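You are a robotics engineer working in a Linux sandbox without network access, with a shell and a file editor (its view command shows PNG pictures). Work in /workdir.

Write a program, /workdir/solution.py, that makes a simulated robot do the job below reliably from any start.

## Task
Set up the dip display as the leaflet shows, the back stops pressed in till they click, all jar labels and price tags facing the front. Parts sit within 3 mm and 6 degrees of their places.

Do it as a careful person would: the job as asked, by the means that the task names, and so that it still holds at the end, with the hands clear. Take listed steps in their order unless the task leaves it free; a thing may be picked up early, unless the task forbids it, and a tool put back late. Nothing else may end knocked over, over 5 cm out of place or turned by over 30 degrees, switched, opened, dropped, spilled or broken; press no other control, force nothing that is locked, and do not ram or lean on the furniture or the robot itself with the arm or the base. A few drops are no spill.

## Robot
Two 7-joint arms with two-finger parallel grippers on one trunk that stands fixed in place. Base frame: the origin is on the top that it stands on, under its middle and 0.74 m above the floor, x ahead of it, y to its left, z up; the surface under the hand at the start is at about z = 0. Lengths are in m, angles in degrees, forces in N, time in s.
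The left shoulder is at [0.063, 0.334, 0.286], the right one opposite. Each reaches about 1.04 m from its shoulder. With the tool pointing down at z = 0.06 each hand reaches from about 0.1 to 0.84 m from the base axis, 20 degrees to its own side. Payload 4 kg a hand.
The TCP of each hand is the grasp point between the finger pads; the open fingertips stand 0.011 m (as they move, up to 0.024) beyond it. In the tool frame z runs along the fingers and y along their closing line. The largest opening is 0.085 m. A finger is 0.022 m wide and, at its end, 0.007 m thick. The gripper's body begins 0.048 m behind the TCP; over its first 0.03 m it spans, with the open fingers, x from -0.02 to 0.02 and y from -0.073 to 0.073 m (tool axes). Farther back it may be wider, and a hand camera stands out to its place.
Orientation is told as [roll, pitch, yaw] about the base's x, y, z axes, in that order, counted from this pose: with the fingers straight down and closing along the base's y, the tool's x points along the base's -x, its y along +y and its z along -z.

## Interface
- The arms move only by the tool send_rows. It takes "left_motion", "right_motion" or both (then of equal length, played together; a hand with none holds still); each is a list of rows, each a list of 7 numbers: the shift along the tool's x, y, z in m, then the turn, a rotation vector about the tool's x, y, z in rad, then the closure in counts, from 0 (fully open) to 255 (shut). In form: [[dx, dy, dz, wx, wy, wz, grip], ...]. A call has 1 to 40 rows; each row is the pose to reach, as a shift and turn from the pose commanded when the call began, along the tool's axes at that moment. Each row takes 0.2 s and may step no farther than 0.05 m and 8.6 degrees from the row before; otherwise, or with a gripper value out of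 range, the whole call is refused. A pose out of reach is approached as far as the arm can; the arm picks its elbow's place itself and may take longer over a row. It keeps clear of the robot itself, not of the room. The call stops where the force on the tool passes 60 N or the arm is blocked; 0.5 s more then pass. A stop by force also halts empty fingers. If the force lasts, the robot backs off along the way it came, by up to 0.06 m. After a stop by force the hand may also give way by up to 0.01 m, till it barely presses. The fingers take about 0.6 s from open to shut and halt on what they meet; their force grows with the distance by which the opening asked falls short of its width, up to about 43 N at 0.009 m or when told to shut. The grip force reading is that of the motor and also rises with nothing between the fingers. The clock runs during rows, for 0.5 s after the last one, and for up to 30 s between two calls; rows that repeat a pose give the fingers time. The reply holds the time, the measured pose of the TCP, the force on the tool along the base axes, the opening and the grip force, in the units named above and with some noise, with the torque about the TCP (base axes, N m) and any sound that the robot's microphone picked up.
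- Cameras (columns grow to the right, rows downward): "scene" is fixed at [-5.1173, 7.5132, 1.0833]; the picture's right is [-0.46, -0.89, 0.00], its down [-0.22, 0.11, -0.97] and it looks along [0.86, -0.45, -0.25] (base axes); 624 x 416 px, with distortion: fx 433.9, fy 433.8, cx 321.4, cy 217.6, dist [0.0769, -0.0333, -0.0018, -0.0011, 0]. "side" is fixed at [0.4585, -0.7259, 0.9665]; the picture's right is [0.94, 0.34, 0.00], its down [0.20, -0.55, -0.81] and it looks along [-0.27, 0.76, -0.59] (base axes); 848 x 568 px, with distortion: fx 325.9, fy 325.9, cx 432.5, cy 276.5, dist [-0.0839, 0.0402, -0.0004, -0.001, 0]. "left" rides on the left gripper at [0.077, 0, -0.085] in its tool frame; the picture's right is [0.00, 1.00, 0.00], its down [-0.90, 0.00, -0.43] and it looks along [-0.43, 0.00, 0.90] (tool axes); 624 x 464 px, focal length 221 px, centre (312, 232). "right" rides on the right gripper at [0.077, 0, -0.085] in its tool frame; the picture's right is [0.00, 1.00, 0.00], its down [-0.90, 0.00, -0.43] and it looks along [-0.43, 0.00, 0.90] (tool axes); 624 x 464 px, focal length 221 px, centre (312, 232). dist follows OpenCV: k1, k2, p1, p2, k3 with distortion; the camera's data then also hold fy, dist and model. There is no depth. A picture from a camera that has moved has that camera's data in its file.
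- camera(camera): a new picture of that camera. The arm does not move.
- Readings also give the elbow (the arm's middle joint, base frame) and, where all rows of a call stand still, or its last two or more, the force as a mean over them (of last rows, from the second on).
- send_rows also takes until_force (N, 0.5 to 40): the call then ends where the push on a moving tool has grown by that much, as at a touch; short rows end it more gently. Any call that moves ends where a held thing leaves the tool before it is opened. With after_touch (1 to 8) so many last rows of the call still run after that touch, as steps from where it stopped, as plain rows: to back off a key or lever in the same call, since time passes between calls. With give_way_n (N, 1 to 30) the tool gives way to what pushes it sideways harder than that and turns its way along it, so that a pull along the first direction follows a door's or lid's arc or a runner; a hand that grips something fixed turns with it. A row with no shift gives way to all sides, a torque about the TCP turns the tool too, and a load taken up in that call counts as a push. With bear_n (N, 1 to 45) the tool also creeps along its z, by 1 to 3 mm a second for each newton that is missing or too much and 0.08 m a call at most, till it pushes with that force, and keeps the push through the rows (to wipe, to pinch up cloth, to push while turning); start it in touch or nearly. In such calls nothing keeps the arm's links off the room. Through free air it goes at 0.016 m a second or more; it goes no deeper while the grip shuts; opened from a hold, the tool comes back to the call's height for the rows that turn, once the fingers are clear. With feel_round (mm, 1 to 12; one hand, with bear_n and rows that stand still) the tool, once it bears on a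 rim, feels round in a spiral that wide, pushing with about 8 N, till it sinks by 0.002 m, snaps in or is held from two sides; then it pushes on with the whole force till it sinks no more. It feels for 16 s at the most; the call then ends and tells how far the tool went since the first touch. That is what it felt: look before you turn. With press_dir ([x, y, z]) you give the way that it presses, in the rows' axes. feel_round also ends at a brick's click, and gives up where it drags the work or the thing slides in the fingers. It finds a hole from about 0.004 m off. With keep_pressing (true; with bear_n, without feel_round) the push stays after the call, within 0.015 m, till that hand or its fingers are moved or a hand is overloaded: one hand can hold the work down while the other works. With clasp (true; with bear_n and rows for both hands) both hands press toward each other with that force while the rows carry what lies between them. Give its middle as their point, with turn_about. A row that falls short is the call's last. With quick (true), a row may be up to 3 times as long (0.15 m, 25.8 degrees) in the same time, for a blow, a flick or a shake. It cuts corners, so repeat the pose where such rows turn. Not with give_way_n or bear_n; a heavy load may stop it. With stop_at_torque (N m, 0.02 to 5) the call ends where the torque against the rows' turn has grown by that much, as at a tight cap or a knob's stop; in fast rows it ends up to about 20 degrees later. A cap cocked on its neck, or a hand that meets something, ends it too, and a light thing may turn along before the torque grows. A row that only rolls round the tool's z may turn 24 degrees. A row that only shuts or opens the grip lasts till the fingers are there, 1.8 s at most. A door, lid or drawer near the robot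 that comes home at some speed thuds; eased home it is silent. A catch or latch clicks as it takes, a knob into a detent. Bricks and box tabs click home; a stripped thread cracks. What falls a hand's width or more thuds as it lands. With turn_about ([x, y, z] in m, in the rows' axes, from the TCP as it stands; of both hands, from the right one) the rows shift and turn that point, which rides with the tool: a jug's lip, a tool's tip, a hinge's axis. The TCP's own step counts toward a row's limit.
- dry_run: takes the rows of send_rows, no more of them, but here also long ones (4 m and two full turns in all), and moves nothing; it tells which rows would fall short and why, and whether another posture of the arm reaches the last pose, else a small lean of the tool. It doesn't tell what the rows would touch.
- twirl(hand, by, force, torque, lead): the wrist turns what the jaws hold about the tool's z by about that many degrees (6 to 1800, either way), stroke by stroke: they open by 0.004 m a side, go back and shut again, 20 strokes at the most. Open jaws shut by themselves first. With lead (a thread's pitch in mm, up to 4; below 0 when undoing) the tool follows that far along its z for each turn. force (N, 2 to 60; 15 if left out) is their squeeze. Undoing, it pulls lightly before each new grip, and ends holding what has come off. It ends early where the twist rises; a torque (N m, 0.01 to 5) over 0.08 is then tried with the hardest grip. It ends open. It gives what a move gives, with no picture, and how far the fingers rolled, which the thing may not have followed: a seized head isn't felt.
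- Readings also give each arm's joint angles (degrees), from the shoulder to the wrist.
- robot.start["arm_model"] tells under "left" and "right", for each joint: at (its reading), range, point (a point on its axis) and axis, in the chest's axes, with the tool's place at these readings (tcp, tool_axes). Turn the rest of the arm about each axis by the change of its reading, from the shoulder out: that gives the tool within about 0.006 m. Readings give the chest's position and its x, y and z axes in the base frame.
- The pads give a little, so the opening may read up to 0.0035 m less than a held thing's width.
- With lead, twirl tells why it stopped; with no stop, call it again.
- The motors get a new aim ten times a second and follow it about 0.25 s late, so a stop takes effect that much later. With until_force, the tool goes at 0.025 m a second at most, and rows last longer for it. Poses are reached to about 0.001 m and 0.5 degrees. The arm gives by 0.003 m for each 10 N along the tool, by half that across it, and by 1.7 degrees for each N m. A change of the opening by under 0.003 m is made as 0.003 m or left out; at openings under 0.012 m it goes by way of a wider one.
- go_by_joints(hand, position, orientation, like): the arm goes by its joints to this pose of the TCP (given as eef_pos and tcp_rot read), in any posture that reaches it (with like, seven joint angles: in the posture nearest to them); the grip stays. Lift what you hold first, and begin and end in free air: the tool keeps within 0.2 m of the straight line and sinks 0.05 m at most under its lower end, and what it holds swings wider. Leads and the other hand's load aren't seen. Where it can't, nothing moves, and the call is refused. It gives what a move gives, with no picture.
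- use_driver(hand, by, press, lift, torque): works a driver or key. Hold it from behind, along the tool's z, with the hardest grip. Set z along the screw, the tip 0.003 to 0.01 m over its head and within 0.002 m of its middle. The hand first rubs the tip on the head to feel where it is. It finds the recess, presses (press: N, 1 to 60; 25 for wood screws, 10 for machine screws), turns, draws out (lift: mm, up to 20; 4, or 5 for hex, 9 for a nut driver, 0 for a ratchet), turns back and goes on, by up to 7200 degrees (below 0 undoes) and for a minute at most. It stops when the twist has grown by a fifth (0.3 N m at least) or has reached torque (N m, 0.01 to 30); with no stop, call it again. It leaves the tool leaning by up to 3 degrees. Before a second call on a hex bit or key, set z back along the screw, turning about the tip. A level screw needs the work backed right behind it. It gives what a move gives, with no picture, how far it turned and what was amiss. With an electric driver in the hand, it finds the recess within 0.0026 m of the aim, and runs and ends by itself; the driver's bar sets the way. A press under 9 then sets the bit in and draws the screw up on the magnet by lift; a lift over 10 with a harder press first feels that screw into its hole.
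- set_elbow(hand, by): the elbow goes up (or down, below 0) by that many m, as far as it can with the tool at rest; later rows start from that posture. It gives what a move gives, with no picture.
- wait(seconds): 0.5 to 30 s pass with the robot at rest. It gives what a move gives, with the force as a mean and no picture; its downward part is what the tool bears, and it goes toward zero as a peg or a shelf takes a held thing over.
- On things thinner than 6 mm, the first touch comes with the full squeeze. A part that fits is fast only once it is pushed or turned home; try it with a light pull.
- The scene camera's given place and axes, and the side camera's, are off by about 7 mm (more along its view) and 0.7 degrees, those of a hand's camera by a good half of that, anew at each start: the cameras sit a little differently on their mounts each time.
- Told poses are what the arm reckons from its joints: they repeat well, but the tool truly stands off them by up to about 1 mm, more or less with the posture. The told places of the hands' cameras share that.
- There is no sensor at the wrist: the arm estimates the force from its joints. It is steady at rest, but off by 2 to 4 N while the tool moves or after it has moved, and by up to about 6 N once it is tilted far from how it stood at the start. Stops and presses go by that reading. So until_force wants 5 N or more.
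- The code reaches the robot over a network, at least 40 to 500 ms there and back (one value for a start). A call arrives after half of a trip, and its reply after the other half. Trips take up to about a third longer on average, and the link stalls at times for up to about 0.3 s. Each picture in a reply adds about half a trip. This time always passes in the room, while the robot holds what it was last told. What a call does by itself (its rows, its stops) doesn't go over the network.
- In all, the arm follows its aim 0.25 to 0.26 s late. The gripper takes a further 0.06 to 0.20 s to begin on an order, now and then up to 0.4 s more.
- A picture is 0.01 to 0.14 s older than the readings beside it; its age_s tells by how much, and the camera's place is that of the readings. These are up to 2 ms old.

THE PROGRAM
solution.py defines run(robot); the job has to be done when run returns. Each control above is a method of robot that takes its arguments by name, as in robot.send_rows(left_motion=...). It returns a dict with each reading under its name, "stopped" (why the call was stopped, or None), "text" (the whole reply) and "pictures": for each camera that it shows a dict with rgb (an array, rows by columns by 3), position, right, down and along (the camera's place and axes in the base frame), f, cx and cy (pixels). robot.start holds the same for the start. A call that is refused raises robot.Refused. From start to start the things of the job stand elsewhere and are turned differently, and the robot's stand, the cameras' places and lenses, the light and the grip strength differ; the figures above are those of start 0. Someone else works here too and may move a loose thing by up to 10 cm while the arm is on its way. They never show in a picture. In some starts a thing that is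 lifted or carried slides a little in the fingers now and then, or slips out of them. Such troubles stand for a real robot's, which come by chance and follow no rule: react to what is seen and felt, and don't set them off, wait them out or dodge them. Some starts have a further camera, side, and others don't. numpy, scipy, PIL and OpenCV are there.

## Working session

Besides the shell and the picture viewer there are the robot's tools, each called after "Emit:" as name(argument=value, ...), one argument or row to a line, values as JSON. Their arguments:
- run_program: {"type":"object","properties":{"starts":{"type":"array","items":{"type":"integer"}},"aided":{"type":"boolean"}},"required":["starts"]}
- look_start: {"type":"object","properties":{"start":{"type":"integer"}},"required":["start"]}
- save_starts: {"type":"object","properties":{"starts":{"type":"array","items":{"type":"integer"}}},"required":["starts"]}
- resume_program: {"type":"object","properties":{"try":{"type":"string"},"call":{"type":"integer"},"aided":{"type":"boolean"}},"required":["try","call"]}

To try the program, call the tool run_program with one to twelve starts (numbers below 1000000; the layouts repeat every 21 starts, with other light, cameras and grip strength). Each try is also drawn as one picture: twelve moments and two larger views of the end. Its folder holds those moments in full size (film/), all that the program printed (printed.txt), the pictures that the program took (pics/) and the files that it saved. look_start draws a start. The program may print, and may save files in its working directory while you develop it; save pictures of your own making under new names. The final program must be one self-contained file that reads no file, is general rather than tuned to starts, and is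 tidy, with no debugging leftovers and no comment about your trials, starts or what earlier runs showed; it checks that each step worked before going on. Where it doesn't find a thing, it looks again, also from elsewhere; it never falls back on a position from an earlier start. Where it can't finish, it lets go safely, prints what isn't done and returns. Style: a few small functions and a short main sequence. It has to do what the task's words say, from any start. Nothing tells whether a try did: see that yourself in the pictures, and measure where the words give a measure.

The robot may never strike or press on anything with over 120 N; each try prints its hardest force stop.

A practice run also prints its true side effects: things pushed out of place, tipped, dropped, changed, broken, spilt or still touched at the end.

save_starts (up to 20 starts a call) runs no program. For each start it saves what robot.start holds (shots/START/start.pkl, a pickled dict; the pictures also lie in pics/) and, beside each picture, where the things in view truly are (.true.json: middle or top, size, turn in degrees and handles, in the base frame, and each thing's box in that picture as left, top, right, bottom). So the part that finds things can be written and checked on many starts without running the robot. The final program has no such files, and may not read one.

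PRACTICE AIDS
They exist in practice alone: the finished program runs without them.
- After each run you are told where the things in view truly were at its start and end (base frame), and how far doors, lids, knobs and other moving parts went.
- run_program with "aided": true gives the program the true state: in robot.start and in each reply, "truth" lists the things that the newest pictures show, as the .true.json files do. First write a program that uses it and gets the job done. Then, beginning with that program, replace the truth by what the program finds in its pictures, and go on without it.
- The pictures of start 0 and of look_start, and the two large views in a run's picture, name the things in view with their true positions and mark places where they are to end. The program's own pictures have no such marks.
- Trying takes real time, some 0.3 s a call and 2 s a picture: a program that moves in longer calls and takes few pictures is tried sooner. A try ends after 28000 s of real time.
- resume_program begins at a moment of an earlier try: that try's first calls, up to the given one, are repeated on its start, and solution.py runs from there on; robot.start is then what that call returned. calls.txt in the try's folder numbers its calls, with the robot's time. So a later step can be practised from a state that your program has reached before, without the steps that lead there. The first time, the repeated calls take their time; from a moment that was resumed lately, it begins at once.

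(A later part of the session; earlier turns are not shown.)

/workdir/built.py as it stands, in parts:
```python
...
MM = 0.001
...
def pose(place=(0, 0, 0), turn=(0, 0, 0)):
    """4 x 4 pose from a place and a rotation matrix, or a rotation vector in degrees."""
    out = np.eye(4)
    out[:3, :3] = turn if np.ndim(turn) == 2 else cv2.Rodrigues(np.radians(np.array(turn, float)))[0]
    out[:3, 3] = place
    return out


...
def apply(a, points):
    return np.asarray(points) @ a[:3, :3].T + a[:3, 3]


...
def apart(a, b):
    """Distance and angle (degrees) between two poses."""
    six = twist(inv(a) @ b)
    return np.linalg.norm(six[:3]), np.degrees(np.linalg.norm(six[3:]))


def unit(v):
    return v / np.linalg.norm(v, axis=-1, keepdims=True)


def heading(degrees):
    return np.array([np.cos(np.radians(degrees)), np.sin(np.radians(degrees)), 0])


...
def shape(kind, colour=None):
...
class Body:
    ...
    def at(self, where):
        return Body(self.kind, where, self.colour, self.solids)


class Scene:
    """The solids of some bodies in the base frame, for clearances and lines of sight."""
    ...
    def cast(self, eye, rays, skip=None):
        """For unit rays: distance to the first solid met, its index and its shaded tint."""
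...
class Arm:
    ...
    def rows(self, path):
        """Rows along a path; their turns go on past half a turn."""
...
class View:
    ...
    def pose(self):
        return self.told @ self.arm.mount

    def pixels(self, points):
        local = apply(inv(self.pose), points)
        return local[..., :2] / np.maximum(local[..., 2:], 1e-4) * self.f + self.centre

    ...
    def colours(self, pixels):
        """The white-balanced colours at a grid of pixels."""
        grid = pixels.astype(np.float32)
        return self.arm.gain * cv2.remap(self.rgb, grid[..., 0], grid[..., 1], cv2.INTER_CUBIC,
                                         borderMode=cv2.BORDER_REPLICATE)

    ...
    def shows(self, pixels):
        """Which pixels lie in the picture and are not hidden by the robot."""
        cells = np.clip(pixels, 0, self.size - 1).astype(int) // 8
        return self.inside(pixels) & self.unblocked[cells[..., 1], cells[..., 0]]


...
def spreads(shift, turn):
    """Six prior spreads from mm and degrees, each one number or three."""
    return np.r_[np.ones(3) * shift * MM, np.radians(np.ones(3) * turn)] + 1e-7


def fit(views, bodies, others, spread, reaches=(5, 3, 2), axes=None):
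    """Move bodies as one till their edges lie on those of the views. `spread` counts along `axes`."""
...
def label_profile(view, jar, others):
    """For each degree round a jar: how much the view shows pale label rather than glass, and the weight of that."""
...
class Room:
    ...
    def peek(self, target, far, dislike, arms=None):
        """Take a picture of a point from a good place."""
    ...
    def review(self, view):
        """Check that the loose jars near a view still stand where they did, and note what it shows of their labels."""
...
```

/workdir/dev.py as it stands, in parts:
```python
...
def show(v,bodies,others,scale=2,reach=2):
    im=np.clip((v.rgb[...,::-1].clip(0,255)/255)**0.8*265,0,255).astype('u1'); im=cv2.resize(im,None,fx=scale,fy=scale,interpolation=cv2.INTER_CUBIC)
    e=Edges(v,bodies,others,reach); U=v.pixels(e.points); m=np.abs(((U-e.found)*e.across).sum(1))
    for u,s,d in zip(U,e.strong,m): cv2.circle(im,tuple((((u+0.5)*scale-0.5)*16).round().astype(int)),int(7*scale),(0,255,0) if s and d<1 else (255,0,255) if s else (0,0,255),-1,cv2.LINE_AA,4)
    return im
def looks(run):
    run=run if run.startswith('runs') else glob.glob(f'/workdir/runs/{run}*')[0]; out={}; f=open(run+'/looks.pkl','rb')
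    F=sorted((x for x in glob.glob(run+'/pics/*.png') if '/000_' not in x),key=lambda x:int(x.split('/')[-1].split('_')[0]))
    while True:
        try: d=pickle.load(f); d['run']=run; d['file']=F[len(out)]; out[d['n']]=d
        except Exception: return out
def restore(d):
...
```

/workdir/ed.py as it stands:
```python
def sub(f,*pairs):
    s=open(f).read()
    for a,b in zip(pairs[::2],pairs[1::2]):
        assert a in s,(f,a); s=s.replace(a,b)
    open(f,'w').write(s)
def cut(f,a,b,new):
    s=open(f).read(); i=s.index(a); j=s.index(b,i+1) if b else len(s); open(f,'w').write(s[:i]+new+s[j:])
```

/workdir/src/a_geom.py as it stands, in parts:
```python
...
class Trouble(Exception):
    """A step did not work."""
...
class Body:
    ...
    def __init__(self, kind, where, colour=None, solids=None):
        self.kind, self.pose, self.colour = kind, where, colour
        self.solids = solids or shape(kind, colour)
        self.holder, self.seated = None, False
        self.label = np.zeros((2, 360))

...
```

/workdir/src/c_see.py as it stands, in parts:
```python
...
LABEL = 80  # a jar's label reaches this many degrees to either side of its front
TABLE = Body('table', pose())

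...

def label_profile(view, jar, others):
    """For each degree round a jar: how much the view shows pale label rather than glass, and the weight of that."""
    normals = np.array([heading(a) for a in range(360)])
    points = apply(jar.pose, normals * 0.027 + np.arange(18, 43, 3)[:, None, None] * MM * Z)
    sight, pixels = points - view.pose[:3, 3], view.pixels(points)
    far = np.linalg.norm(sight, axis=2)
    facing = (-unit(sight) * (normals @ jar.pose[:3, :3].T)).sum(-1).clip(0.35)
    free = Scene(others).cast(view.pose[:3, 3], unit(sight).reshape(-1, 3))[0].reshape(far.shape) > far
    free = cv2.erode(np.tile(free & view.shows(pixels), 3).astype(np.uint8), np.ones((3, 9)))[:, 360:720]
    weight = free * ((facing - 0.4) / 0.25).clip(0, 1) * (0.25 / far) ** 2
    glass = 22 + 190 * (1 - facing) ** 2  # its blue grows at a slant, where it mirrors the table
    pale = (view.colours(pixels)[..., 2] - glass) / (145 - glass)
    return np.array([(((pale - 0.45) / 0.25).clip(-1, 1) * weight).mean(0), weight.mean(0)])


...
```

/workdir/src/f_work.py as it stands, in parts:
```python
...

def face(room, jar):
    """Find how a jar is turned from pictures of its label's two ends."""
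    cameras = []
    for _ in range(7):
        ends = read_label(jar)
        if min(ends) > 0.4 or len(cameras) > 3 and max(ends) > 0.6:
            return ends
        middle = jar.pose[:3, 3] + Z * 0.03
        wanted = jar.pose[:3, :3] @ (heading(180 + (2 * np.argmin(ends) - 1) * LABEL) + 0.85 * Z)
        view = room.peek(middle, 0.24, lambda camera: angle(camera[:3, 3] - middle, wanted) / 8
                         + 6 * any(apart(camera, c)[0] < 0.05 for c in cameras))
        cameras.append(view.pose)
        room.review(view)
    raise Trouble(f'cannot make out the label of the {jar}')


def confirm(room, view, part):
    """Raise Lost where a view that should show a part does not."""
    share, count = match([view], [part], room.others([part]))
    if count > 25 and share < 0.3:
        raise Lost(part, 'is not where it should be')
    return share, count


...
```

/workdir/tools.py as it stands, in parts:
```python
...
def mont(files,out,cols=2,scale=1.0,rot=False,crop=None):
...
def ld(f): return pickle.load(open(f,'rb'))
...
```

```bash
cd /workdir && cat dev.py tools.py t24.py; tail -22 runs/016_start23/log.txt | cut -c1-200
```

```text
import glob, pickle, types, json, sys
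from tools import mont, truth, ld
SRC=''.join(open(f).read() for f in sorted(glob.glob('/workdir/src/[a-y]_*.py')))
import os
if open('/workdir/built.py').read()!=SRC:
    open(f'/workdir/b{os.getpid()}.tmp','w').write(SRC); os.replace(f'/workdir/b{os.getpid()}.tmp','/workdir/built.py')
from built import *
TOOL_DOWN=np.diag([-1.,1,-1])
class FakeHand:
    def __init__(s,mount=None): s.mount=np.eye(4) if mount is None else mount
    def set(s,P,gap): s.pose=P; s.gap=gap; return s
    def body(s): return Body('hand',s.pose,solids=gripper(round(s.gap/MM)))
def oldview(f,hand):
    d=ld(f); return View(d['pic'],hand.set(pose(d['p'],d['R']),d['gap']))
def true_world(s):
    T=truth(s); g=lambda n:[t for t in T if n in t['name']]
    W=[Body('table',pose())]
    def P(t): return pose([*t['centre'][:2],t['foot_top_z'][0]],Z*(t['yaw']+90))
    f=g('front fence')[0]; rack=pose([*f['centre'][:2],0],Z*f['yaw'])@pose([0,-0.072,0]); W.append(Body('rack',rack))
    W+=[Body('divider',rack@pose([0,y*MM,0.008])) for y in (-72,-36,0,36)]+[Body('fence',rack@pose([0,0.072,0.006],Z*90))]
    f=g('flag')[0]; board=pose([*f['centre'][:2],0],Z*f['yaw'])@pose([-0.030,0.115,0]); W.append(Body('board',board))
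    W+=[Body('stop',board@pose([0.03,y*MM,0.006])) for y in (85,10,-65)]
    W+=[Body('tag',board@pose([-0.035,y*MM,0.005]),c) for y,c in zip((85,10,-65),('red','yellow','green'))]
    W+=[Body('flag',board@pose([0.03,-0.115,0.005],Z*90))]
    W+=[Body('jar',P(t),t['name'].split()[0]) for t in g('jar')]
    W.append(Body('base',pose([*BASES[s%21],0])))
    return W
BASES={0:(.29,.1),7:(.29,-.1),12:(.29,-.2),15:(.29,-.2)}
BASES.update({s:(.29,.2) for s in (2,3,4,6,8,9,11,17,19)}); BASES.update({s:(.24,.25) for s in (5,13,16)}); BASES.update({s:(.24,-.25) for s in (1,10,14,18)})
def overlay(v,bodies,scale=2,gamma=0.6):
    sc=Scene(bodies+[v.hand_body]); im=np.clip((v.rgb[...,::-1].clip(0,255)/255)**gamma*270,0,255).astype('u1'); im=cv2.resize(im,None,fx=scale,fy=scale,interpolation=cv2.INTER_CUBIC)
    eye=v.pose[:3,3]
    for i,(s,b) in enumerate(zip(sc.solids,sc.owners)):
        if b.kind=='table': continue
        P=apply(b.pose,s.points); front=(sc.planes[i][:,:3]@eye+sc.planes[i][:,3]>0)[s.faces]
        n=sc.planes[i][:,:3][s.faces]; sharp=(n[:,0]*n[:,1]).sum(1)<0.9
        P=P[front.any(1)&(sharp|~front.all(1))]
        if not len(P): continue
        d,_,_=sc.cast(eye,unit(P-eye),np.full(len(P),i)); P=P[d>np.linalg.norm(P-eye,axis=1)-0.001]
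        for u in v.pixels(P):
            if v.inside(u,0): cv2.circle(im,tuple((((u+0.5)*scale-0.5)*16).round().astype(int)),14,(255,0,255) if b.kind!='hand' else (0,255,0),-1,cv2.LINE_AA,4)
    return im
LANES=dict(red=68,yellow=0,green=-68)
def goals(W):
    g=lambda k,c=None:[b for b in W if b.kind==k and (c is None or b.colour==c)]
    B=g('base')[0].pose; at=lambda x,y,z:B@pose(np.array([x,y,z])*MM)
    out=[(b,at(0,y,8)) for b,y in zip(g('divider'),(-102,-34,34,102))]
    out+=[(b,at(47,y,10)) for b,y in zip(g('stop'),(68,0,-68))]+[(g('fence')[0],at(-87,0,6))]
    for k,x in enumerate((1.5,-55.5)): out+=[(g('jar',c)[k],at(x,y,20)) for c,y in LANES.items()]
    out+=[(g('tag',c)[0],at(-114,y,4)) for c,y in LANES.items()]+[(g('flag')[0],at(80,0,5))]
    return out
def arms_of(s):
    R=types.SimpleNamespace(start=ld(f'/workdir/shots/{s}/start.pkl')); return [Arm(R,n) for n in ('left','right')]
def fixed(W,arms):
    B=[b for b in W if b.kind=='base'][0]
    return [Body('backdrop',B.pose),Body('trunk',pose())]+[Body('column',pose(a.shoulder)) for a in arms]
class FakeRoom:
    def __init__(s,k):
        s.things=true_world(k); s.arms=arms_of(k); f=fixed(s.things,s.arms); s.things.append(f[0]); s.frame=f[1:]; s.banned=set()
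        s.homes={'stop':[b.pose for b in s.things if b.kind=='stop']}; s.G=[(b.kind,b.colour,g) for b,g in goals(s.things)]
    def goals(s): return s.G
    def scene(s,part=None): return Scene([b for b in s.things+s.frame if b is not part])
def rack_parts(): return [Body('rack',pose())]+[Body('divider',pose([0,y*MM,0.008])) for y in (-72,-36,0,36)]+[Body('fence',pose([0,0.072,0.006],Z*90))]
def board_parts(): return [Body('board',pose())]+[Body('stop',pose([0.03,y*MM,0.006])) for y in (85,10,-65)]+[Body('tag',pose([-0.035,y*MM,0.005]),c) for y,c in zip((85,10,-65),('red','yellow','green'))]+[Body('flag',pose([0.03,-0.115,0.005],Z*90))]
def load_survey(f):
    k,V=ld(f); arms=arms_of(k); A={a.name:a for a in arms}; fr=[Body('trunk',pose())]+[Body('column',pose(a.shoulder)) for a in arms]; out=[]
    for d in V:
        v=View(d['pic'],A[d['arm']],fr+[Body('hand',d['pose'],solids=gripper(round(d['gap']/MM)))]); v.tag=d['tag']; out.append(v)
    return k,arms,out
def err(a,b):
    t=twist(inv(a)@b); return np.r_[t[:3]*1000,np.degrees(t[3:])].round(1)
def show(v,bodies,others,scale=2,reach=2):
    im=np.clip((v.rgb[...,::-1].clip(0,255)/255)**0.8*265,0,255).astype('u1'); im=cv2.resize(im,None,fx=scale,fy=scale,interpolation=cv2.INTER_CUBIC)
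    e=Edges(v,bodies,others,reach); U=v.pixels(e.points); m=np.abs(((U-e.found)*e.across).sum(1))
    for u,s,d in zip(U,e.strong,m): cv2.circle(im,tuple((((u+0.5)*scale-0.5)*16).round().astype(int)),int(7*scale),(0,255,0) if s and d<1 else (255,0,255) if s else (0,0,255),-1,cv2.LINE_AA,4)
    return im
def looks(run):
    run=run if run.startswith('runs') else glob.glob(f'/workdir/runs/{run}*')[0]; out={}; f=open(run+'/looks.pkl','rb')
    F=sorted((x for x in glob.glob(run+'/pics/*.png') if '/000_' not in x),key=lambda x:int(x.split('/')[-1].split('_')[0]))
    while True:
        try: d=pickle.load(f); d['run']=run; d['file']=F[len(out)]; out[d['n']]=d
        except Exception: return out
def restore(d):
    "-> view, things, held"
    rgb=cv2.imread(d['file'])[...,::-1]; T=d['told']
    pic=dict(rgb=rgb,position=T[:3,3],right=T[:3,0],down=T[:3,1],along=T[:3,2],f=d['f'],cx=d['centre'][0]+.5,cy=d['centre'][1]+.5)
    gaps=iter((d['gap'],d['other_gap']))
    B=[Body(k,p,solids=gripper(round(next(gaps)/MM)) if k=='hand' else None) for k,p in d['blockers']]
    v=View(pic,types.SimpleNamespace(mount=d['mount'],gain=d['gain'],pose=d['pose'],name=d['arm']),B)
    W=[Body(k,p,c) for k,c,p,_,_ in d['things']]
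    for b,(_,_,_,h,s) in zip(W,d['things']): b.holder=None if h is None else W[h]; b.seated=s
    return v,W,(None if d['held'] is None else W[d['held']])
def wire(v,bodies,W,scale=3,gamma=0.55,box=None):
    sc=Scene(W+v.blockers); im=np.clip((v.rgb[...,::-1].clip(0,255)/255)**gamma*270,0,255).astype('u1'); im=cv2.resize(im,None,fx=scale,fy=scale,interpolation=cv2.INTER_CUBIC)
    eye=v.pose[:3,3]
    for i,(s,b) in enumerate(zip(sc.solids,sc.owners)):
        if b not in bodies: continue
        P=apply(b.pose,s.points); front=(sc.planes[i][:,:3]@eye+sc.planes[i][:,3]>0)[s.faces]
        n=sc.planes[i][:,:3][s.faces]; sharp=(n[:,0]*n[:,1]).sum(1)<0.9
        P=P[front.any(1)&(sharp|~front.all(1))]
        if not len(P): continue
        d,_,_=sc.cast(eye,unit(P-eye),np.full(len(P),i)); P=P[d>np.linalg.norm(P-eye,axis=1)-0.001]
        for u in v.pixels(P):
            if v.inside(u,0): cv2.circle(im,tuple((((u+0.5)*scale-0.5)*16).round().astype(int)),18,(255,0,255),-1,cv2.LINE_AA,4)
    return im if box is None else im[box[1]*scale:box[3]*scale,box[0]*scale:box[2]*scale]
def survey_views(run):
    "views of the survey with freshly calibrated mounts, the world after the survey, true jars"
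    L=looks(run); ns=list(L)
    sv=[n for n in ns if L[n]['who'] in ('sweep','peek') and any(k=='unknown' for k,*_ in L[n]['things'])]
    after=[n for n in ns if n>sv[-1]]; _,W,_=restore(L[after[0]]); V=[]
    A={a:types.SimpleNamespace(mount=np.eye(4),gain=[L[n]['gain'] for n in ns if L[n]['arm']==a][-1],name=a) for a in ('left','right')}
    for n in sv:
        v,w,_=restore(L[n]); v.arm=A[L[n]['arm']]; v.n=n; v.who=L[n]['who']; V.append(v)
        if v.who=='peek' and not hasattr(A['left'],'base'): A['left'].base=[b for b in w if b.kind=='base'][0]
    base=A['left'].base
    m=calibrate(list(A.values()),V[:16],base,[TABLE,Body('trunk',pose())]); print(np.round(m,2),*[err(np.eye(4),A[a].mount) for a in A],err(np.eye(4),base.pose))
    T={tuple(t['centre']):t for n in sv for t in L[n]['truth']}
    return V,W,list(T.values())
import json, glob, pickle, numpy as np, cv2
def truth(s):
    out=[]
    for f in glob.glob(f'/workdir/shots/{s}/pics/*.true.json'):
        for t in json.load(open(f))['things']:
            if not any(t['name']==u['name'] and t['centre']==u['centre'] for u in out): out.append(t)
    return sorted(out,key=lambda t:(t['name'],t['centre'][1]))
def mont(files,out,cols=2,scale=1.0,rot=False,crop=None):
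    ims=[]
    for f in files:
        a=cv2.imread(f) if isinstance(f,str) else f
        if crop: a=a[crop[1]:crop[3],crop[0]:crop[2]]
        if rot: a=a[::-1,::-1]
        a=cv2.resize(a,None,fx=scale,fy=scale,interpolation=cv2.INTER_CUBIC if scale>1 else cv2.INTER_AREA)
        ims.append(a)
    h=max(a.shape[0] for a in ims); w=max(a.shape[1] for a in ims)
    ims=[np.pad(a,((0,h-a.shape[0]),(0,w-a.shape[1]),(0,0))) for a in ims]
    while len(ims)%cols: ims.append(np.zeros_like(ims[0]))
    cv2.imwrite(out,np.vstack([np.hstack(ims[i:i+cols]) for i in range(0,len(ims),cols)]))
def ray(p,uv): 
    return p['along']+p['right']*(uv[0]-p['cx'])/p['f']+p['down']*(uv[1]-p['cy'])/p['f']
def back(p,uv,z):
    d=ray(p,uv); return p['position']+d*(z-p['position'][2])/d[2]
def tri(obs):
    A=np.zeros((3,3)); b=np.zeros(3)
    for p,uv in obs:
        d=ray(p,uv); d/=np.linalg.norm(d); M=np.eye(3)-np.outer(d,d); A+=M; b+=M@p['position']
    return np.linalg.solve(A,b)
def ld(f): return pickle.load(open(f,'rb'))
np.set_printoptions(precision=4,suppress=True,linewidth=200)
def proj(p,P):
    q=np.asarray(P)-p['position']; z=q@p['along']
    return np.stack([q@p['right']/z*p['f']+p['cx'],q@p['down']/z*p['f']+p['cy']],-1)
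def rectify(p,c,half,res,z,yaw=0):
    X,Y=np.meshgrid(np.arange(half[0],-half[0],-res),np.arange(half[1],-half[1],-res),indexing='ij')
    cs,sn=np.cos(np.radians(yaw)),np.sin(np.radians(yaw))
    uv=proj(p,np.stack([c[0]+cs*X-sn*Y,c[1]+sn*X+cs*Y,0*X+z],-1)).astype('f4')
    return cv2.remap(p['rgb'],uv[...,0],uv[...,1],cv2.INTER_CUBIC)[...,::-1].copy()
def grid(im,half,res,step=0.01):
    for k in np.arange(-round(half[0]/step),round(half[0]/step)+1):
        v=int(round((half[0]-k*step)/res)); cv2.line(im,(0,v),(8 if k%5 else 20,v),(0,255,255),1)
    for k in np.arange(-round(half[1]/step),round(half[1]/step)+1):
        u=int(round((half[1]-k*step)/res)); cv2.line(im,(u,0),(u,8 if k%5 else 20),(0,255,255),1)
    return im
from dev import *
for run in ('013_start26',):
    L=looks(run); ns=list(L); J={}
    for n in ns:
        d=L[n]
        if any(k=='unknown' for k,*_ in d['things']): continue
        v,W,held=restore(d); room=Room.__new__(Room); room.things=W
        for b in W:
            if b.kind=='jar':
                key=(b.colour,)+tuple((b.pose[:2,3]/0.03).round()); b.pose=pose(b.pose[:3,3]); b.label=J.setdefault(key,np.zeros((2,360))); b.key=key
        if d['who']=='put' or held: continue
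        try: room.review(v)
        except Lost as e: print(n,e)
        o=[]
        for b in W:
            if b.kind=='jar' and not b.holder and d['who']=='peek':
                c=b.at(b.pose); c.label=b.label.copy(); e=read_label(c); t=min([t for t in d['truth'] if 'jar' in t['name']],key=lambda t:np.linalg.norm(t['centre']-b.pose[:3,3]))
                o.append('%s %4.0f %4.1f %4.1f'%(b.colour[0],(t['yaw']+90-yaw_of(c.pose)+180)%360-180,*e))
        if o: print(n,' | '.join(o))
  = confirm yellow jar@[ 340.  -216.9   -1.9]/15 -> [0.926 54] (0.0s)
      #514 t=809 send_rows right 10 [ 340.1 -217.2   80.7] F [0.7, 0.5, 0.6] gap 0.0562  
 > put #519 t=816 right grasp(w46 [ 0.  0. 83.] lean0) [235.  200.5  21. ]/-0.1 0
      #523 t=824 send_rows right 12 [235.2 199.5 171.3] F [-0.2, -1.0, -1.6] gap 0.0451  
  look #524 right (put) yellow jar* true-est [ 0.1 -1.   1.2] yaw -0.5 tilt 1
  = align base@[290.4 200.6   0.5]/-0 -> [-0.3  0.2  0.3]/0.0 (0.2s)
      #528 t=833 send_rows right 15 [236.2 200.8 100.8] F [0.7, -0.1, -0.7] gap 0.0451 stopped in row 17 (right hand): touch 
 look #531 right (bring) yellow jar true-est [ 0.9 -0.4 -1. ] yaw 0.1 tilt 0
 = confirm yellow jar@[234.7 200.7  21. ]/-0 -> [0.444 54] (0.0s)
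> install #531 t=836 jar green [-55.5 -68.   20. ]/0.0
  look #536 right (peek) green jar true-est [ 0.5 -1.5  0. ] yaw 2.2 tilt 0
  look #540 right (peek) green jar true-est [ 0.5 -1.5  0. ] yaw 2.2 tilt 0
      #541 t=849 set_elbow right 0.026415379890256774 [477.8 -33.2 168.8] F [-1.8, 0.2, -0.9] gap 0.0851  
  look #546 right (peek) green jar true-est [ 0.5 -1.5  0. ] yaw 2.2 tilt 0
  look #550 right (peek) green jar true-est [ 0.5 -1.5  0. ] yaw 2.2 tilt 0
  look #554 right (peek) green jar true-est [ 0.5 -1.5  0. ] yaw 2.2 tilt 0
  look #558 right (peek) green jar true-est [ 0.5 -1.5  0. ] yaw 2.2 tilt 0
  look #562 right (peek) green jar true-est [ 0.5 -1.5  0. ] yaw 2.2 tilt 0
 !! face: Trouble cannot make out the label of the green jar
!! install: Trouble cannot make out the label of the green jar
Not done: cannot make out the label of the green jar
END t=870 cpu=45 calls=562
```

```bash
cd /workdir && cat > t25.py <<'E'
from dev import *
def crops(run,ns,colour,near):
    L=looks(run); out=[]
    for n in ns:
        v,W,h=restore(L[n]); jar=min([b for b in W if b.kind=='jar' and b.colour==colour],key=lambda b:np.linalg.norm(b.pose[:2,3]-near))
        t=jar.at(jar.pose); oth=[b for b in W if b is not jar]
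        s,c=fit([v],[t],oth,spreads((3,3,0),0),(7,4,2))
        lp=label_profile(v,t,oth)
        im=show(v,[t],oth,scale=3); u=(v.pixels(jar.pose[:3,3]+Z*0.035)*3).astype(int); im=np.pad(im,((200,200),(200,200),(0,0)))[u[1]+50:u[1]+350,u[0]+50:u[0]+350].copy()
        cv2.putText(im,'%d %.2f %d w%.1f'%(n,s,c,lp[1].max()),(4,16),0,0.55,(255,255,255),2); out.append(im)
    return out
A=crops('016_start21',[307,312,317,322,326,330,341],'red',(.335,-.195))+crops('016_start28',[388,392,398,402,406,410,414],'yellow',(.445,-.303))+crops('016_start23',[536,540,546,550,554,558,562],'green',(.485,-.085))
mont(A,'m1.png',7,0.9)
E
OMP_NUM_THREADS=1 python t25.py
```

```text
(no output)
```

View /workdir/m1.png

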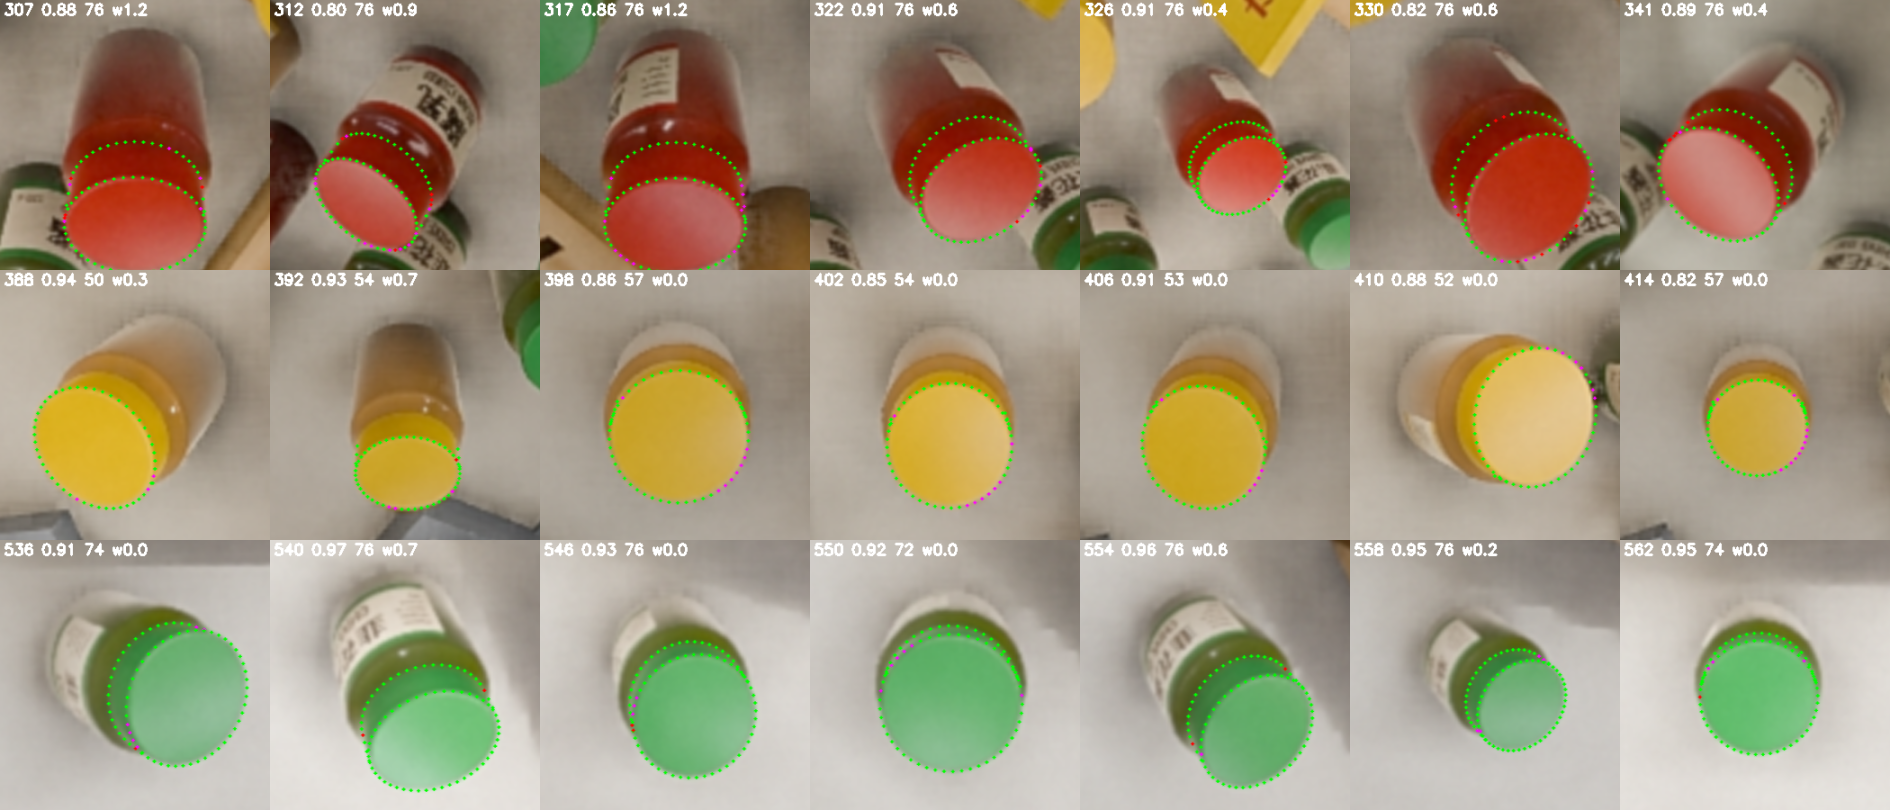

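```bash
cd /workdir && cat > t26.py <<'E'
# gather raw samples round jars: colour, facing, far, true angle
from dev import *
out=[]
for run in sorted(glob.glob('runs/01[3-9]*')):
    if not os.path.exists(run+'/looks.pkl'): continue
    L=looks(run)
    for n,d in L.items():
        if any(k=='unknown' for k,*_ in d['things']) or d['who'] not in('peek','pick') or d['held'] is not None or not d['truth']: continue
        v,W,held=restore(d)
        for jar in W:
            if jar.kind!='jar' or jar.holder or apart(v.pose,jar.pose)[0]>0.36: continue
            T=[t for t in d['truth'] if 'jar' in t['name'] and np.linalg.norm(t['centre'][:2]-jar.pose[:2,3])<0.01]
            if not T: continue
            t=jar.at(pose(jar.pose[:3,3],Z*(T[0]['yaw']+90))); oth=[b for b in W if b is not jar]
            s,c=fit([v],[t],oth,spreads((3,3,0),0),(7,4,2))
            if not(c>25 and s>0.55): continue
            normals = np.array([heading(a) for a in range(360)])
            points = apply(t.pose, normals * 0.027 + np.arange(18, 43, 3)[:, None, None] * MM * Z)
            sight, pixels = points - v.pose[:3, 3], v.pixels(points)
            far = np.linalg.norm(sight, axis=2)
            facing = (-unit(sight) * (normals @ t.pose[:3, :3].T)).sum(-1)
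            free = Scene(oth).cast(v.pose[:3, 3], unit(sight).reshape(-1, 3))[0].reshape(far.shape) > far
            free = cv2.erode(np.tile(free & v.shows(pixels), 3).astype(np.uint8), np.ones((3, 9)))[:, 360:720]
            ring=apply(t.pose, normals*0.045); rp=v.pixels(ring[None])
            out.append(dict(run=run[5:],n=n,key=(run,jar.colour,tuple((jar.pose[:2,3]/0.03).round())),colour=jar.colour,who=d['who'],rgb=v.colours(pixels).astype('f2'),far=far.astype('f2'),facing=facing.astype('f2'),free=free,table=np.median(v.colours(rp)[0],0)))
pickle.dump(out,open('labels.pkl','wb')); print(len(out))
E
OMP_NUM_THREADS=1 python t26.py
cat > t27.py <<'E'
from dev import *
D=ld('labels.pkl'); rows=[]
for d in D:
    w=d['free']*(d['facing']>0.45)
    if d['who']=='peek' and w.sum()>450 and d['far'].min()<0.29:
        im=(d['rgb'].astype('f4')*w[...,None]).clip(0,255)[::-1,:,::-1].astype('u1'); im=cv2.resize(im,None,fx=2,fy=2,interpolation=cv2.INTER_NEAREST)
        im[:2,[200,520]]=255; im[-2:,[200,520]]=255
        im=np.pad(im,((0,1),(110,0),(0,0))); cv2.putText(im,d['run'][-2:]+' %d %d'%(d['n'],d['table'][2]),(0,13),0,0.45,(255,255,255),1); rows.append(im)
print(len(rows)); mont(rows[:110],'m1.png',2)
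E
python t27.py
```

```text
278
99
```

View /workdir/m1.png

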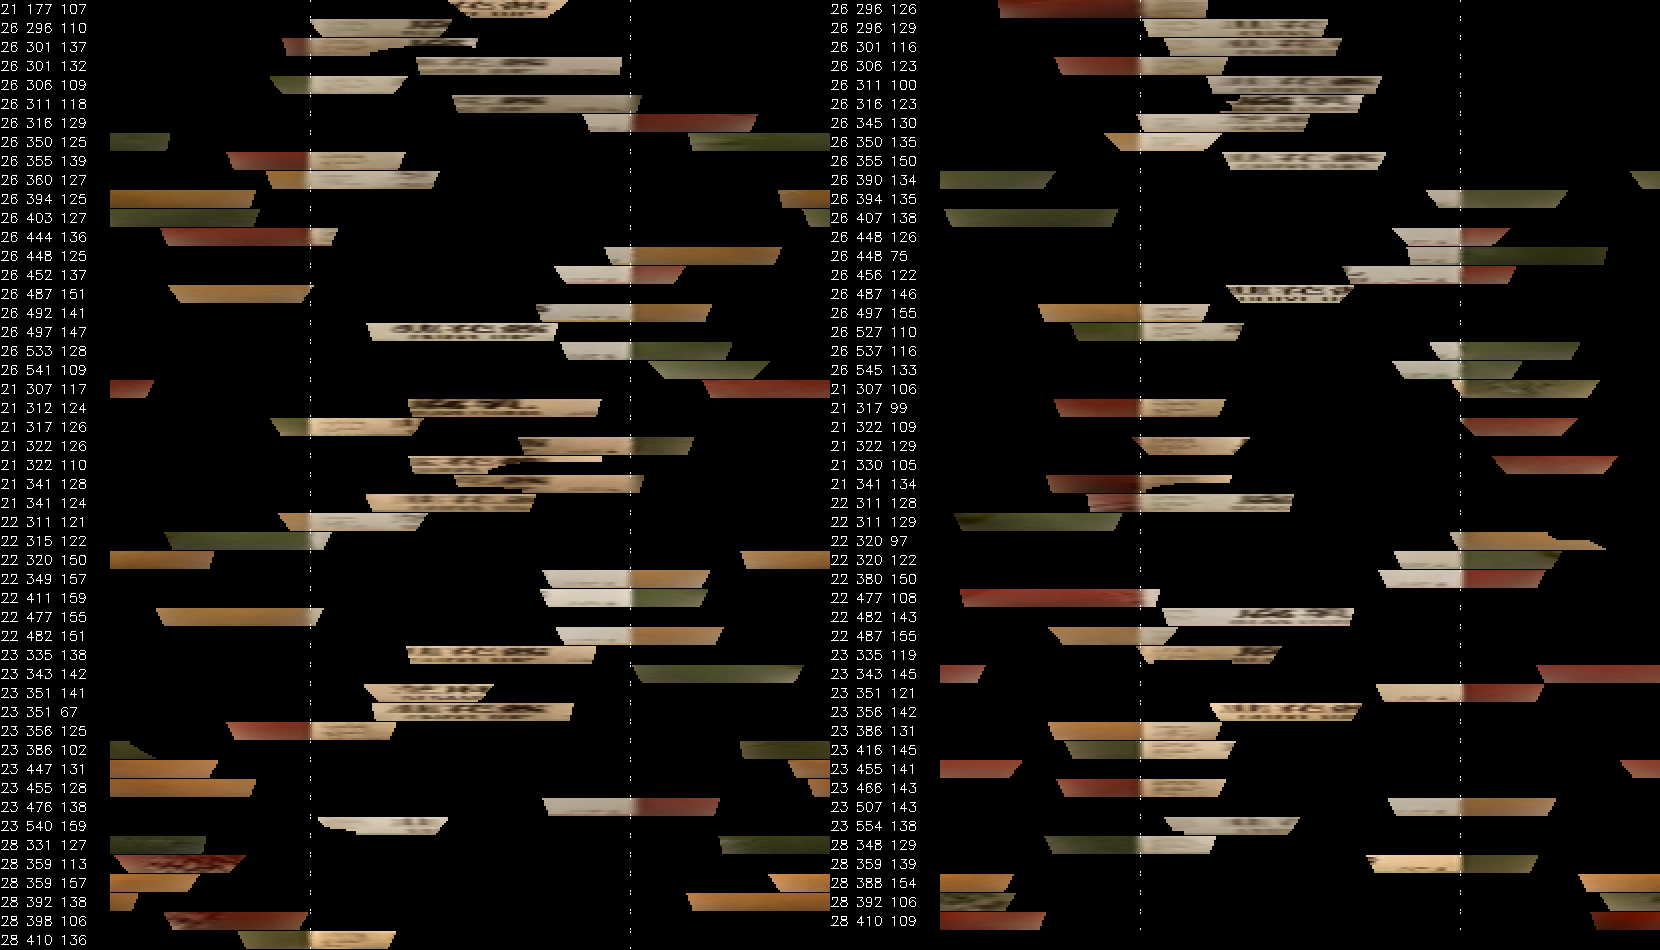

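```bash
cd /workdir && cat > t28.py <<'E'
from dev import *
from scipy.optimize import minimize
D=ld('labels.pkl'); off=np.abs(np.arange(360)-180)
def samples(d):
    w=d['free'].astype(bool)&(d['facing']>0.42)&(np.abs(off-80)>4)&((off>62)|(off<0))
    rgb=d['rgb'].astype('f4')[w]; return rgb,d['facing'].astype('f4')[w],np.broadcast_to(off<80,w.shape)[w],np.full(w.sum(),d['table'][1]),np.full(w.sum(),int(d['run'][-2:]))
def logit(F,y):
    w=np.where(y,0.5/y.mean(),0.5/(1-y.mean())); s=2.*y-1
    f=lambda b:((w*np.logaddexp(0,-s*(F@b))).mean()+1e-5*b@b,F.T@(-w*s/(1+np.exp(np.clip(s*(F@b),-50,50))))/len(y)+2e-5*b)
    return minimize(f,np.zeros(F.shape[1]),jac=True,method='L-BFGS-B').x
for c in ('red','yellow','green',None):
    rgb,fa,y,tb,run=map(np.concatenate,zip(*[samples(d) for d in D if c in(None,d['colour'])]))
    lg=np.log(rgb.clip(0)+20); one=np.ones(len(y))
    for name,F in dict(b=np.c_[lg[:,2],fa,one],rgb=np.c_[lg,fa,one],rgbt=np.c_[lg,fa,np.log(tb+20),one],gb=np.c_[lg[:,1:],fa,one]).items():
        b=logit(F,y); cv=[]
        for r in np.unique(run):
            k=run==r
            if k.sum()>500 and y[k].any(): p=F[k]@logit(F[~k],y[~k])>0; cv.append('%d:%.0f/%.0f'%(r,100*(~p[y[k]]).mean(),100*p[~y[k]].mean()))
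        print(c,name,b.round(1),' '.join(cv))
    for lo in (.42,.55,.7,.85):
        k=(fa>lo)&(fa<lo+.15)
        if (k&y).any(): print('   facing',lo,'label',np.percentile(rgb[k&y,2],[2,20,50,98]).round(),'glass',np.percentile(rgb[k&~y,2],[2,50,80,98]).round())
E
OMP_NUM_THREADS=1 python t28.py
```

```text
red b [ 10.8  12.6 -56. ] 21:26/0 22:0/3 23:0/2 26:0/3 28:1/1
red rgb [-24.   22.1   6.2  14.1 -19.8] 21:15/0 22:0/2 23:1/1 26:1/5 28:0/3
red rgbt [-22.4  21.9   6.7  14.7  -2.9 -15. ] 21:21/0 22:0/4 23:1/0 26:1/5 28:0/3
red gb [  3.8   7.1  11.3 -56.7] 21:24/0 22:0/2 23:0/2 26:0/2 28:0/4
   facing 0.42 label [ 77. 105. 131. 183.] glass [10. 52. 66. 87.]
   facing 0.55 label [ 68.  93. 119. 177.] glass [ 4. 34. 44. 57.]
   facing 0.7 label [ 79. 109. 130. 161.] glass [ 5. 25. 37. 46.]
yellow b [ 11.3   7.4 -57.3] 22:0/6 23:6/2 26:4/0
yellow rgb [-25.7  24.1   7.9   8.9 -28.6] 22:0/7 23:8/3 26:0/1
yellow rgbt [-23.8  25.1   7.4   6.9  -3.2 -23.7] 22:0/9 23:8/3 26:0/1
yellow gb [ -7.1  16.3   9.3 -46.1] 22:0/9 23:8/4 26:4/0
   facing 0.42 label [ 87. 117. 137. 179.] glass [ 42.  69.  83. 103.]
   facing 0.55 label [ 76. 119. 141. 177.] glass [29. 51. 60. 75.]
   facing 0.7 label [128. 136. 144. 148.] glass [28. 40. 48. 58.]
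green b [ 10.4  12.2 -54.5] 21:3/2 22:0/0 23:1/1 26:1/0 28:2/0
green rgb [ 12.4 -20.6  16.4  12.5 -43.9] 21:1/2 22:0/1 23:1/2 26:1/0 28:3/0
green rgbt [ 16.5  -9.7   9.7  16.9 -14.6 -13.5] 21:2/7 22:0/0 23:0/1 26:1/0 28:3/1
green gb [ -7.8  16.9  14.7 -47.8] 21:3/1 22:0/1 23:1/2 26:1/0 28:12/0
   facing 0.42 label [ 90. 123. 138. 166.] glass [21. 52. 65. 87.]
   facing 0.55 label [ 78. 111. 132. 189.] glass [15. 39. 46. 59.]
   facing 0.7 label [ 78. 113. 133. 162.] glass [13. 26. 30. 40.]
   facing 0.85 label [115. 124. 130. 139.] glass [19. 28. 30. 32.]
None b [ 10.7  10.7 -55.3] 21:22/0 22:0/10 23:2/2 26:1/1 28:3/2
None rgb [ -4.7  -2.5  16.2  13.5 -46.2] 21:24/0 22:0/7 23:2/3 26:1/1 28:6/1
None rgbt [ -4.5  -1.   16.   13.2  -3.3 -36.3] 21:23/1 22:0/13 23:2/4 26:1/1 28:7/0
None gb [ -6.2  15.9  12.7 -49.9] 21:22/0 22:0/8 23:2/3 26:1/1 28:5/1
   facing 0.42 label [ 80. 115. 136. 179.] glass [18. 57. 72. 95.]
   facing 0.55 label [ 72. 105. 130. 179.] glass [12. 41. 53. 70.]
   facing 0.7 label [ 79. 112. 132. 162.] glass [12. 29. 39. 54.]
   facing 0.85 label [115. 124. 130. 139.] glass [ 7. 34. 43. 58.]
```

```bash
cd /workdir && cat > t29.py <<'E'
from dev import *
D=ld('labels.pkl')
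OFF=(np.arange(360)-np.arange(360)[:,None])%360-180   # [turn, angle]
COVER=np.abs(OFF)<80
def profile(d,lo=0.33):
    facing,far=d['facing'].astype('f4'),d['far'].astype('f4')
    weight=d['free']*((facing-lo)/0.3).clip(0,1)*(0.25/far)**2
    level=np.where(weight>0,np.log(d['rgb'][...,2].astype('f4').clip(0)+20)+facing,0)
    pale=np.sort(level,0)[-2]; w=weight.mean(0)*((weight>0).sum(0)>4)
    step=(np.roll(pale,-3)+np.roll(pale,-4)-np.roll(pale,3)-np.roll(pale,4))/2; ws=np.minimum(np.roll(w,4),np.roll(w,-4))
    return np.array([((pale-5.2)/0.3).clip(-1,1)*w,w,step*ws,ws]),pale,step
def belief(P):
    pale=P[0]/(P[1]+0.3); step,seen=P[2]/(P[3]+1e-6),P[3]/(P[3]+0.15)
    ends=sum(np.roll(seen*(np.minimum(-side*step,0.9)-0.25),-180-side*80) for side in(-1,1))
    s=0.4*(COVER@pale)+25*ends; p=np.exp(s-s.max()); return p/p.sum()
if __name__=='__main__':
    off=np.abs(np.arange(360)-180); A=[]
    for d in D:
        P,pale,step=profile(d); A.append(np.c_[off,P[1],pale,P[3],step*np.sign(180-np.arange(360))])
    A=np.vstack(A)
    for lo,hi in((0.02,0.15),(.15,.4),(.4,9)):
        k=(A[:,1]>lo)&(A[:,1]<hi); q=[1,10,50,90,99]; ks=(A[:,3]>lo)&(A[:,3]<hi)
        print(lo,'label',np.percentile(A[k&(A[:,0]<76),2],q).round(2),'glass',np.percentile(A[k&(A[:,0]>84),2],q).round(2))
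        print('   step end',np.percentile(A[ks&(A[:,0]==80),4],q).round(2),'else',np.percentile(A[ks&(np.abs(A[:,0]-80)>8),4],q).round(2))
    R=[]; acc={}
    for d in D:
        P=profile(d)[0]; acc[d['key']]=acc.get(d['key'],0)+P
        for mode,Q in enumerate((P,acc[d['key']])):
            p=belief(Q); t=p.argmax(); dd=(np.arange(360)-t+180)%360-180; near=np.abs(dd)<=4
            R.append((mode,(t+180)%360-180+(p*dd*near).sum()/p[near].sum(),p[~near].sum(),int(d['run'][-2:]),d['n']))
    R=np.array(R)
    for mode in(0,1):
        for lo,hi in((-1,1e-4),(1e-4,1e-2),(1e-2,0.1),(0.1,1)):
            k=(R[:,0]==mode)&(R[:,2]>lo)&(R[:,2]<=hi); e=np.abs(R[k,1]); print(mode,hi,k.sum(),'rms %.1f'%np.sqrt((e**2).mean()),np.sort(e)[-6:].round(1),R[k][e>4][:4,3:].tolist() if hi<0.2 else '')
E
OMP_NUM_THREADS=1 python t29.py
```

```text
0.02 label [4.98 5.21 5.45 5.61 5.66] glass [4.35 4.83 5.13 5.29 5.41]
   step end [0.24 0.29 0.42 0.61 0.65] else [-0.27 -0.13 -0.01  0.11  0.26]
0.15 label [5.08 5.29 5.52 5.67 5.75] glass [4.37 4.78 5.09 5.29 5.38]
   step end [0.39 0.43 0.6  0.76 0.81] else [-0.22 -0.12 -0.01  0.1   0.22]
0.4 label [5.16 5.41 5.65 5.84 5.97] glass [4.2  4.61 4.88 5.16 5.3 ]
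   step end [0.52 0.58 0.9  1.2  1.44] else [-0.2  -0.09 -0.01  0.07  0.17]
0 0.0001 60 rms 1.2 [1.9 2.2 2.3 2.3 2.7 2.9] []
0 0.01 17 rms 0.8 [0.8 1.2 1.2 1.3 1.4 1.7] []
0 0.1 9 rms 0.9 [0.5 0.5 1.  1.1 1.3 1.4] []
0 1 192 rms 46.9 [158.1 158.2 160.7 172.6 173.9 176.5] 
1 0.0001 163 rms 0.8 [1.9 1.9 1.9 1.9 1.9 2. ] []
1 0.01 7 rms 0.9 [0.4 0.4 0.6 0.6 1.3 1.7] []
1 0.1 3 rms 0.5 [0.1 0.5 0.7] []
1 1 105 rms 39.6 [ 81.8  88.4  90.5 102.2 110.1 176.5] 
```

```bash
cd /workdir && python - <<'E'
from ed import *
cut('src/c_see.py','def label_profile',None,'''def legibility(eye, jar):
    """Points on a jar's wall, by height and degree; how squarely an eye faces each, and how well it sees it."""
    normals = ROUND @ jar.pose[:3, :3].T
    points = apply(jar.pose, np.arange(18, 43, 3)[:, None, None] * MM * Z) + normals * 0.027
    far = np.linalg.norm(eye - points, axis=2)
    facing = ((eye - points) * normals).sum(-1) / far
    return points, facing, ((facing - 0.33) / 0.3).clip(0, 1) * (0.25 / far) ** 2


def label_profile(view, jar, others):
    """For each degree round a jar: how pale a view shows it and how sharply that changes, each with its weight."""
    eye = view.pose[:3, 3]
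    points, facing, weight = legibility(eye, jar)
    free = Scene(others).cast(eye, unit(points - eye).reshape(-1, 3))[0].reshape(facing.shape)
    free = (free > np.linalg.norm(points - eye, axis=2)) & view.shows(view.pixels(points))
    weight *= cv2.erode(np.tile(free, 3).astype(np.uint8), np.ones((3, 9)))[:, 360:720]
    blue = np.log(view.colours(view.pixels(points))[..., 2].clip(0) + 20) + facing  # glass is paler at a slant
    pale = np.sort(blue * (weight > 0), 0)[-2]
    weight = weight.mean(0) * ((weight > 0).sum(0) > 4)
    step = sum(np.roll(pale, -k) - np.roll(pale, k) for k in (3, 4)) / 2
    both = np.minimum(np.roll(weight, 4), np.roll(weight, -4))
    return np.array([((pale - 5.3) / 0.3).clip(-1, 1) * weight, weight, step * both, both])


def read_label(jar):
    """Turn a jar's pose to its label as seen so far; the odds of each turn, in degrees, that may remain."""
    pale, weight, step, both = jar.label
    covered = np.abs((np.arange(360) - np.arange(360)[:, None]) % 360 - 180) < LABEL
    score = 0.4 * covered @ (pale / (weight + 0.3))
    for side in (-1, 1):
        score += 25 * np.roll((np.minimum(-side * step, 0.9 * both) - 0.25 * both) / (both + 0.15), 180 - side * LABEL)
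    turn = score.argmax()
    jar.pose, jar.label = jar.pose @ pose(turn=Z * turn), np.roll(jar.label, -turn, 1)
    odds = np.roll(np.exp(score - score.max()), -turn)
    return odds / odds.sum()
''')
sub('src/c_see.py',"TABLE = Body","ROUND = np.array([heading(a) for a in range(360)])\nTABLE = Body")
sub('src/a_geom.py','np.zeros((2, 360))','np.zeros((4, 360))')
cut('src/f_work.py','def face','def confirm','''def face(room, jar):
    """Find how a jar is turned: look where an end of its label is likely to be."""
    cameras = []
    for _ in range(8):
        odds = read_label(jar)
        if odds[5:-4].sum() < 0.001:
            return
        ends = np.roll(odds, 180 - LABEL) + np.roll(odds, 180 + LABEL)

        def dislike(camera):
            weight = legibility(camera[:3, 3], jar)[2].mean(0)
            return 5 * any(apart(camera, c)[0] < 0.05 for c in cameras) - 12 * ends @ (weight / (weight + jar.label[3] + 0.3))

        view = room.peek(jar.pose[:3, 3] + Z * 0.03, 0.24, dislike)
        cameras.append(view.pose)
        room.review(view)
    raise Trouble(f'cannot make out the label of the {jar}')


''')
E
grep -n "tag" runs/016_start22/log.txt | cut -c1-200 | tail; ls shots | tr '\n' ' '; cat t21.py | head -50
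```

```text
272:> install #558 t=832 tag green [-114.  -68.    4.]/0.0
273: = next_move [green tag@[  87.5 -633.8    5.2]/8] [ 125.8 -318.5    3.7]/0.0 -> [inf] (68.1s)
274:!! install: Trouble no hand can bring the green tag to its place
275:Not done: no hand can bring the green tag to its place
0 1 10 11 12 13 14 15 16 17 18 19 2 3 4 5 6 7 8 9 from dev import *
arms=arms_of(5); B=pose([.24,.25,0]); W=[TABLE,Body('base',B),Body('backdrop',B)]+[Body(k,B@p,c) for st in STEPS[:5] for k,c,p in st]
sc=Scene(W); col=Scene([Body('column',pose(arms[0].shoulder))]); goal=B@STEPS[5][0][2]
N='pad pad back kn1 kn2 inner crank back kn1 kn2 inner crank palm boxm boxp wrist cam'.split()
for lean,px,pz,short in ((25,0,34,5),(28,0,34,5),(31,0,34,5),(22,4,34,5),(25,0,37,8)):
    along=apply(pose(turn=Y*lean),-Z); g=frame(np.array([px,0,pz])*MM-along*tip(0.056),along,-Y)
    if g[0,0]<0: g=g@pose(turn=Z*180)
    T=goal@pose(Z*short*MM)@g; print(lean,(T[:3,3]*1000).round(),end=': ')
    for n,s in zip(N,gripper(56)):
        h=Scene([Body('h',pose(),solids=[s])]); d=sc.clearance(h,T,0.012); c=col.clearance(h,T,0.012)
        if d<0.012: print(n,'%.1f'%(d*1000),[str(b) for b in W if Scene([b]).clearance(h,T,0.012)<=d+1e-6],end='; ')
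        if c<0.012: print(n,'COL %.1f'%(c*1000),end='; ')
    print()
```

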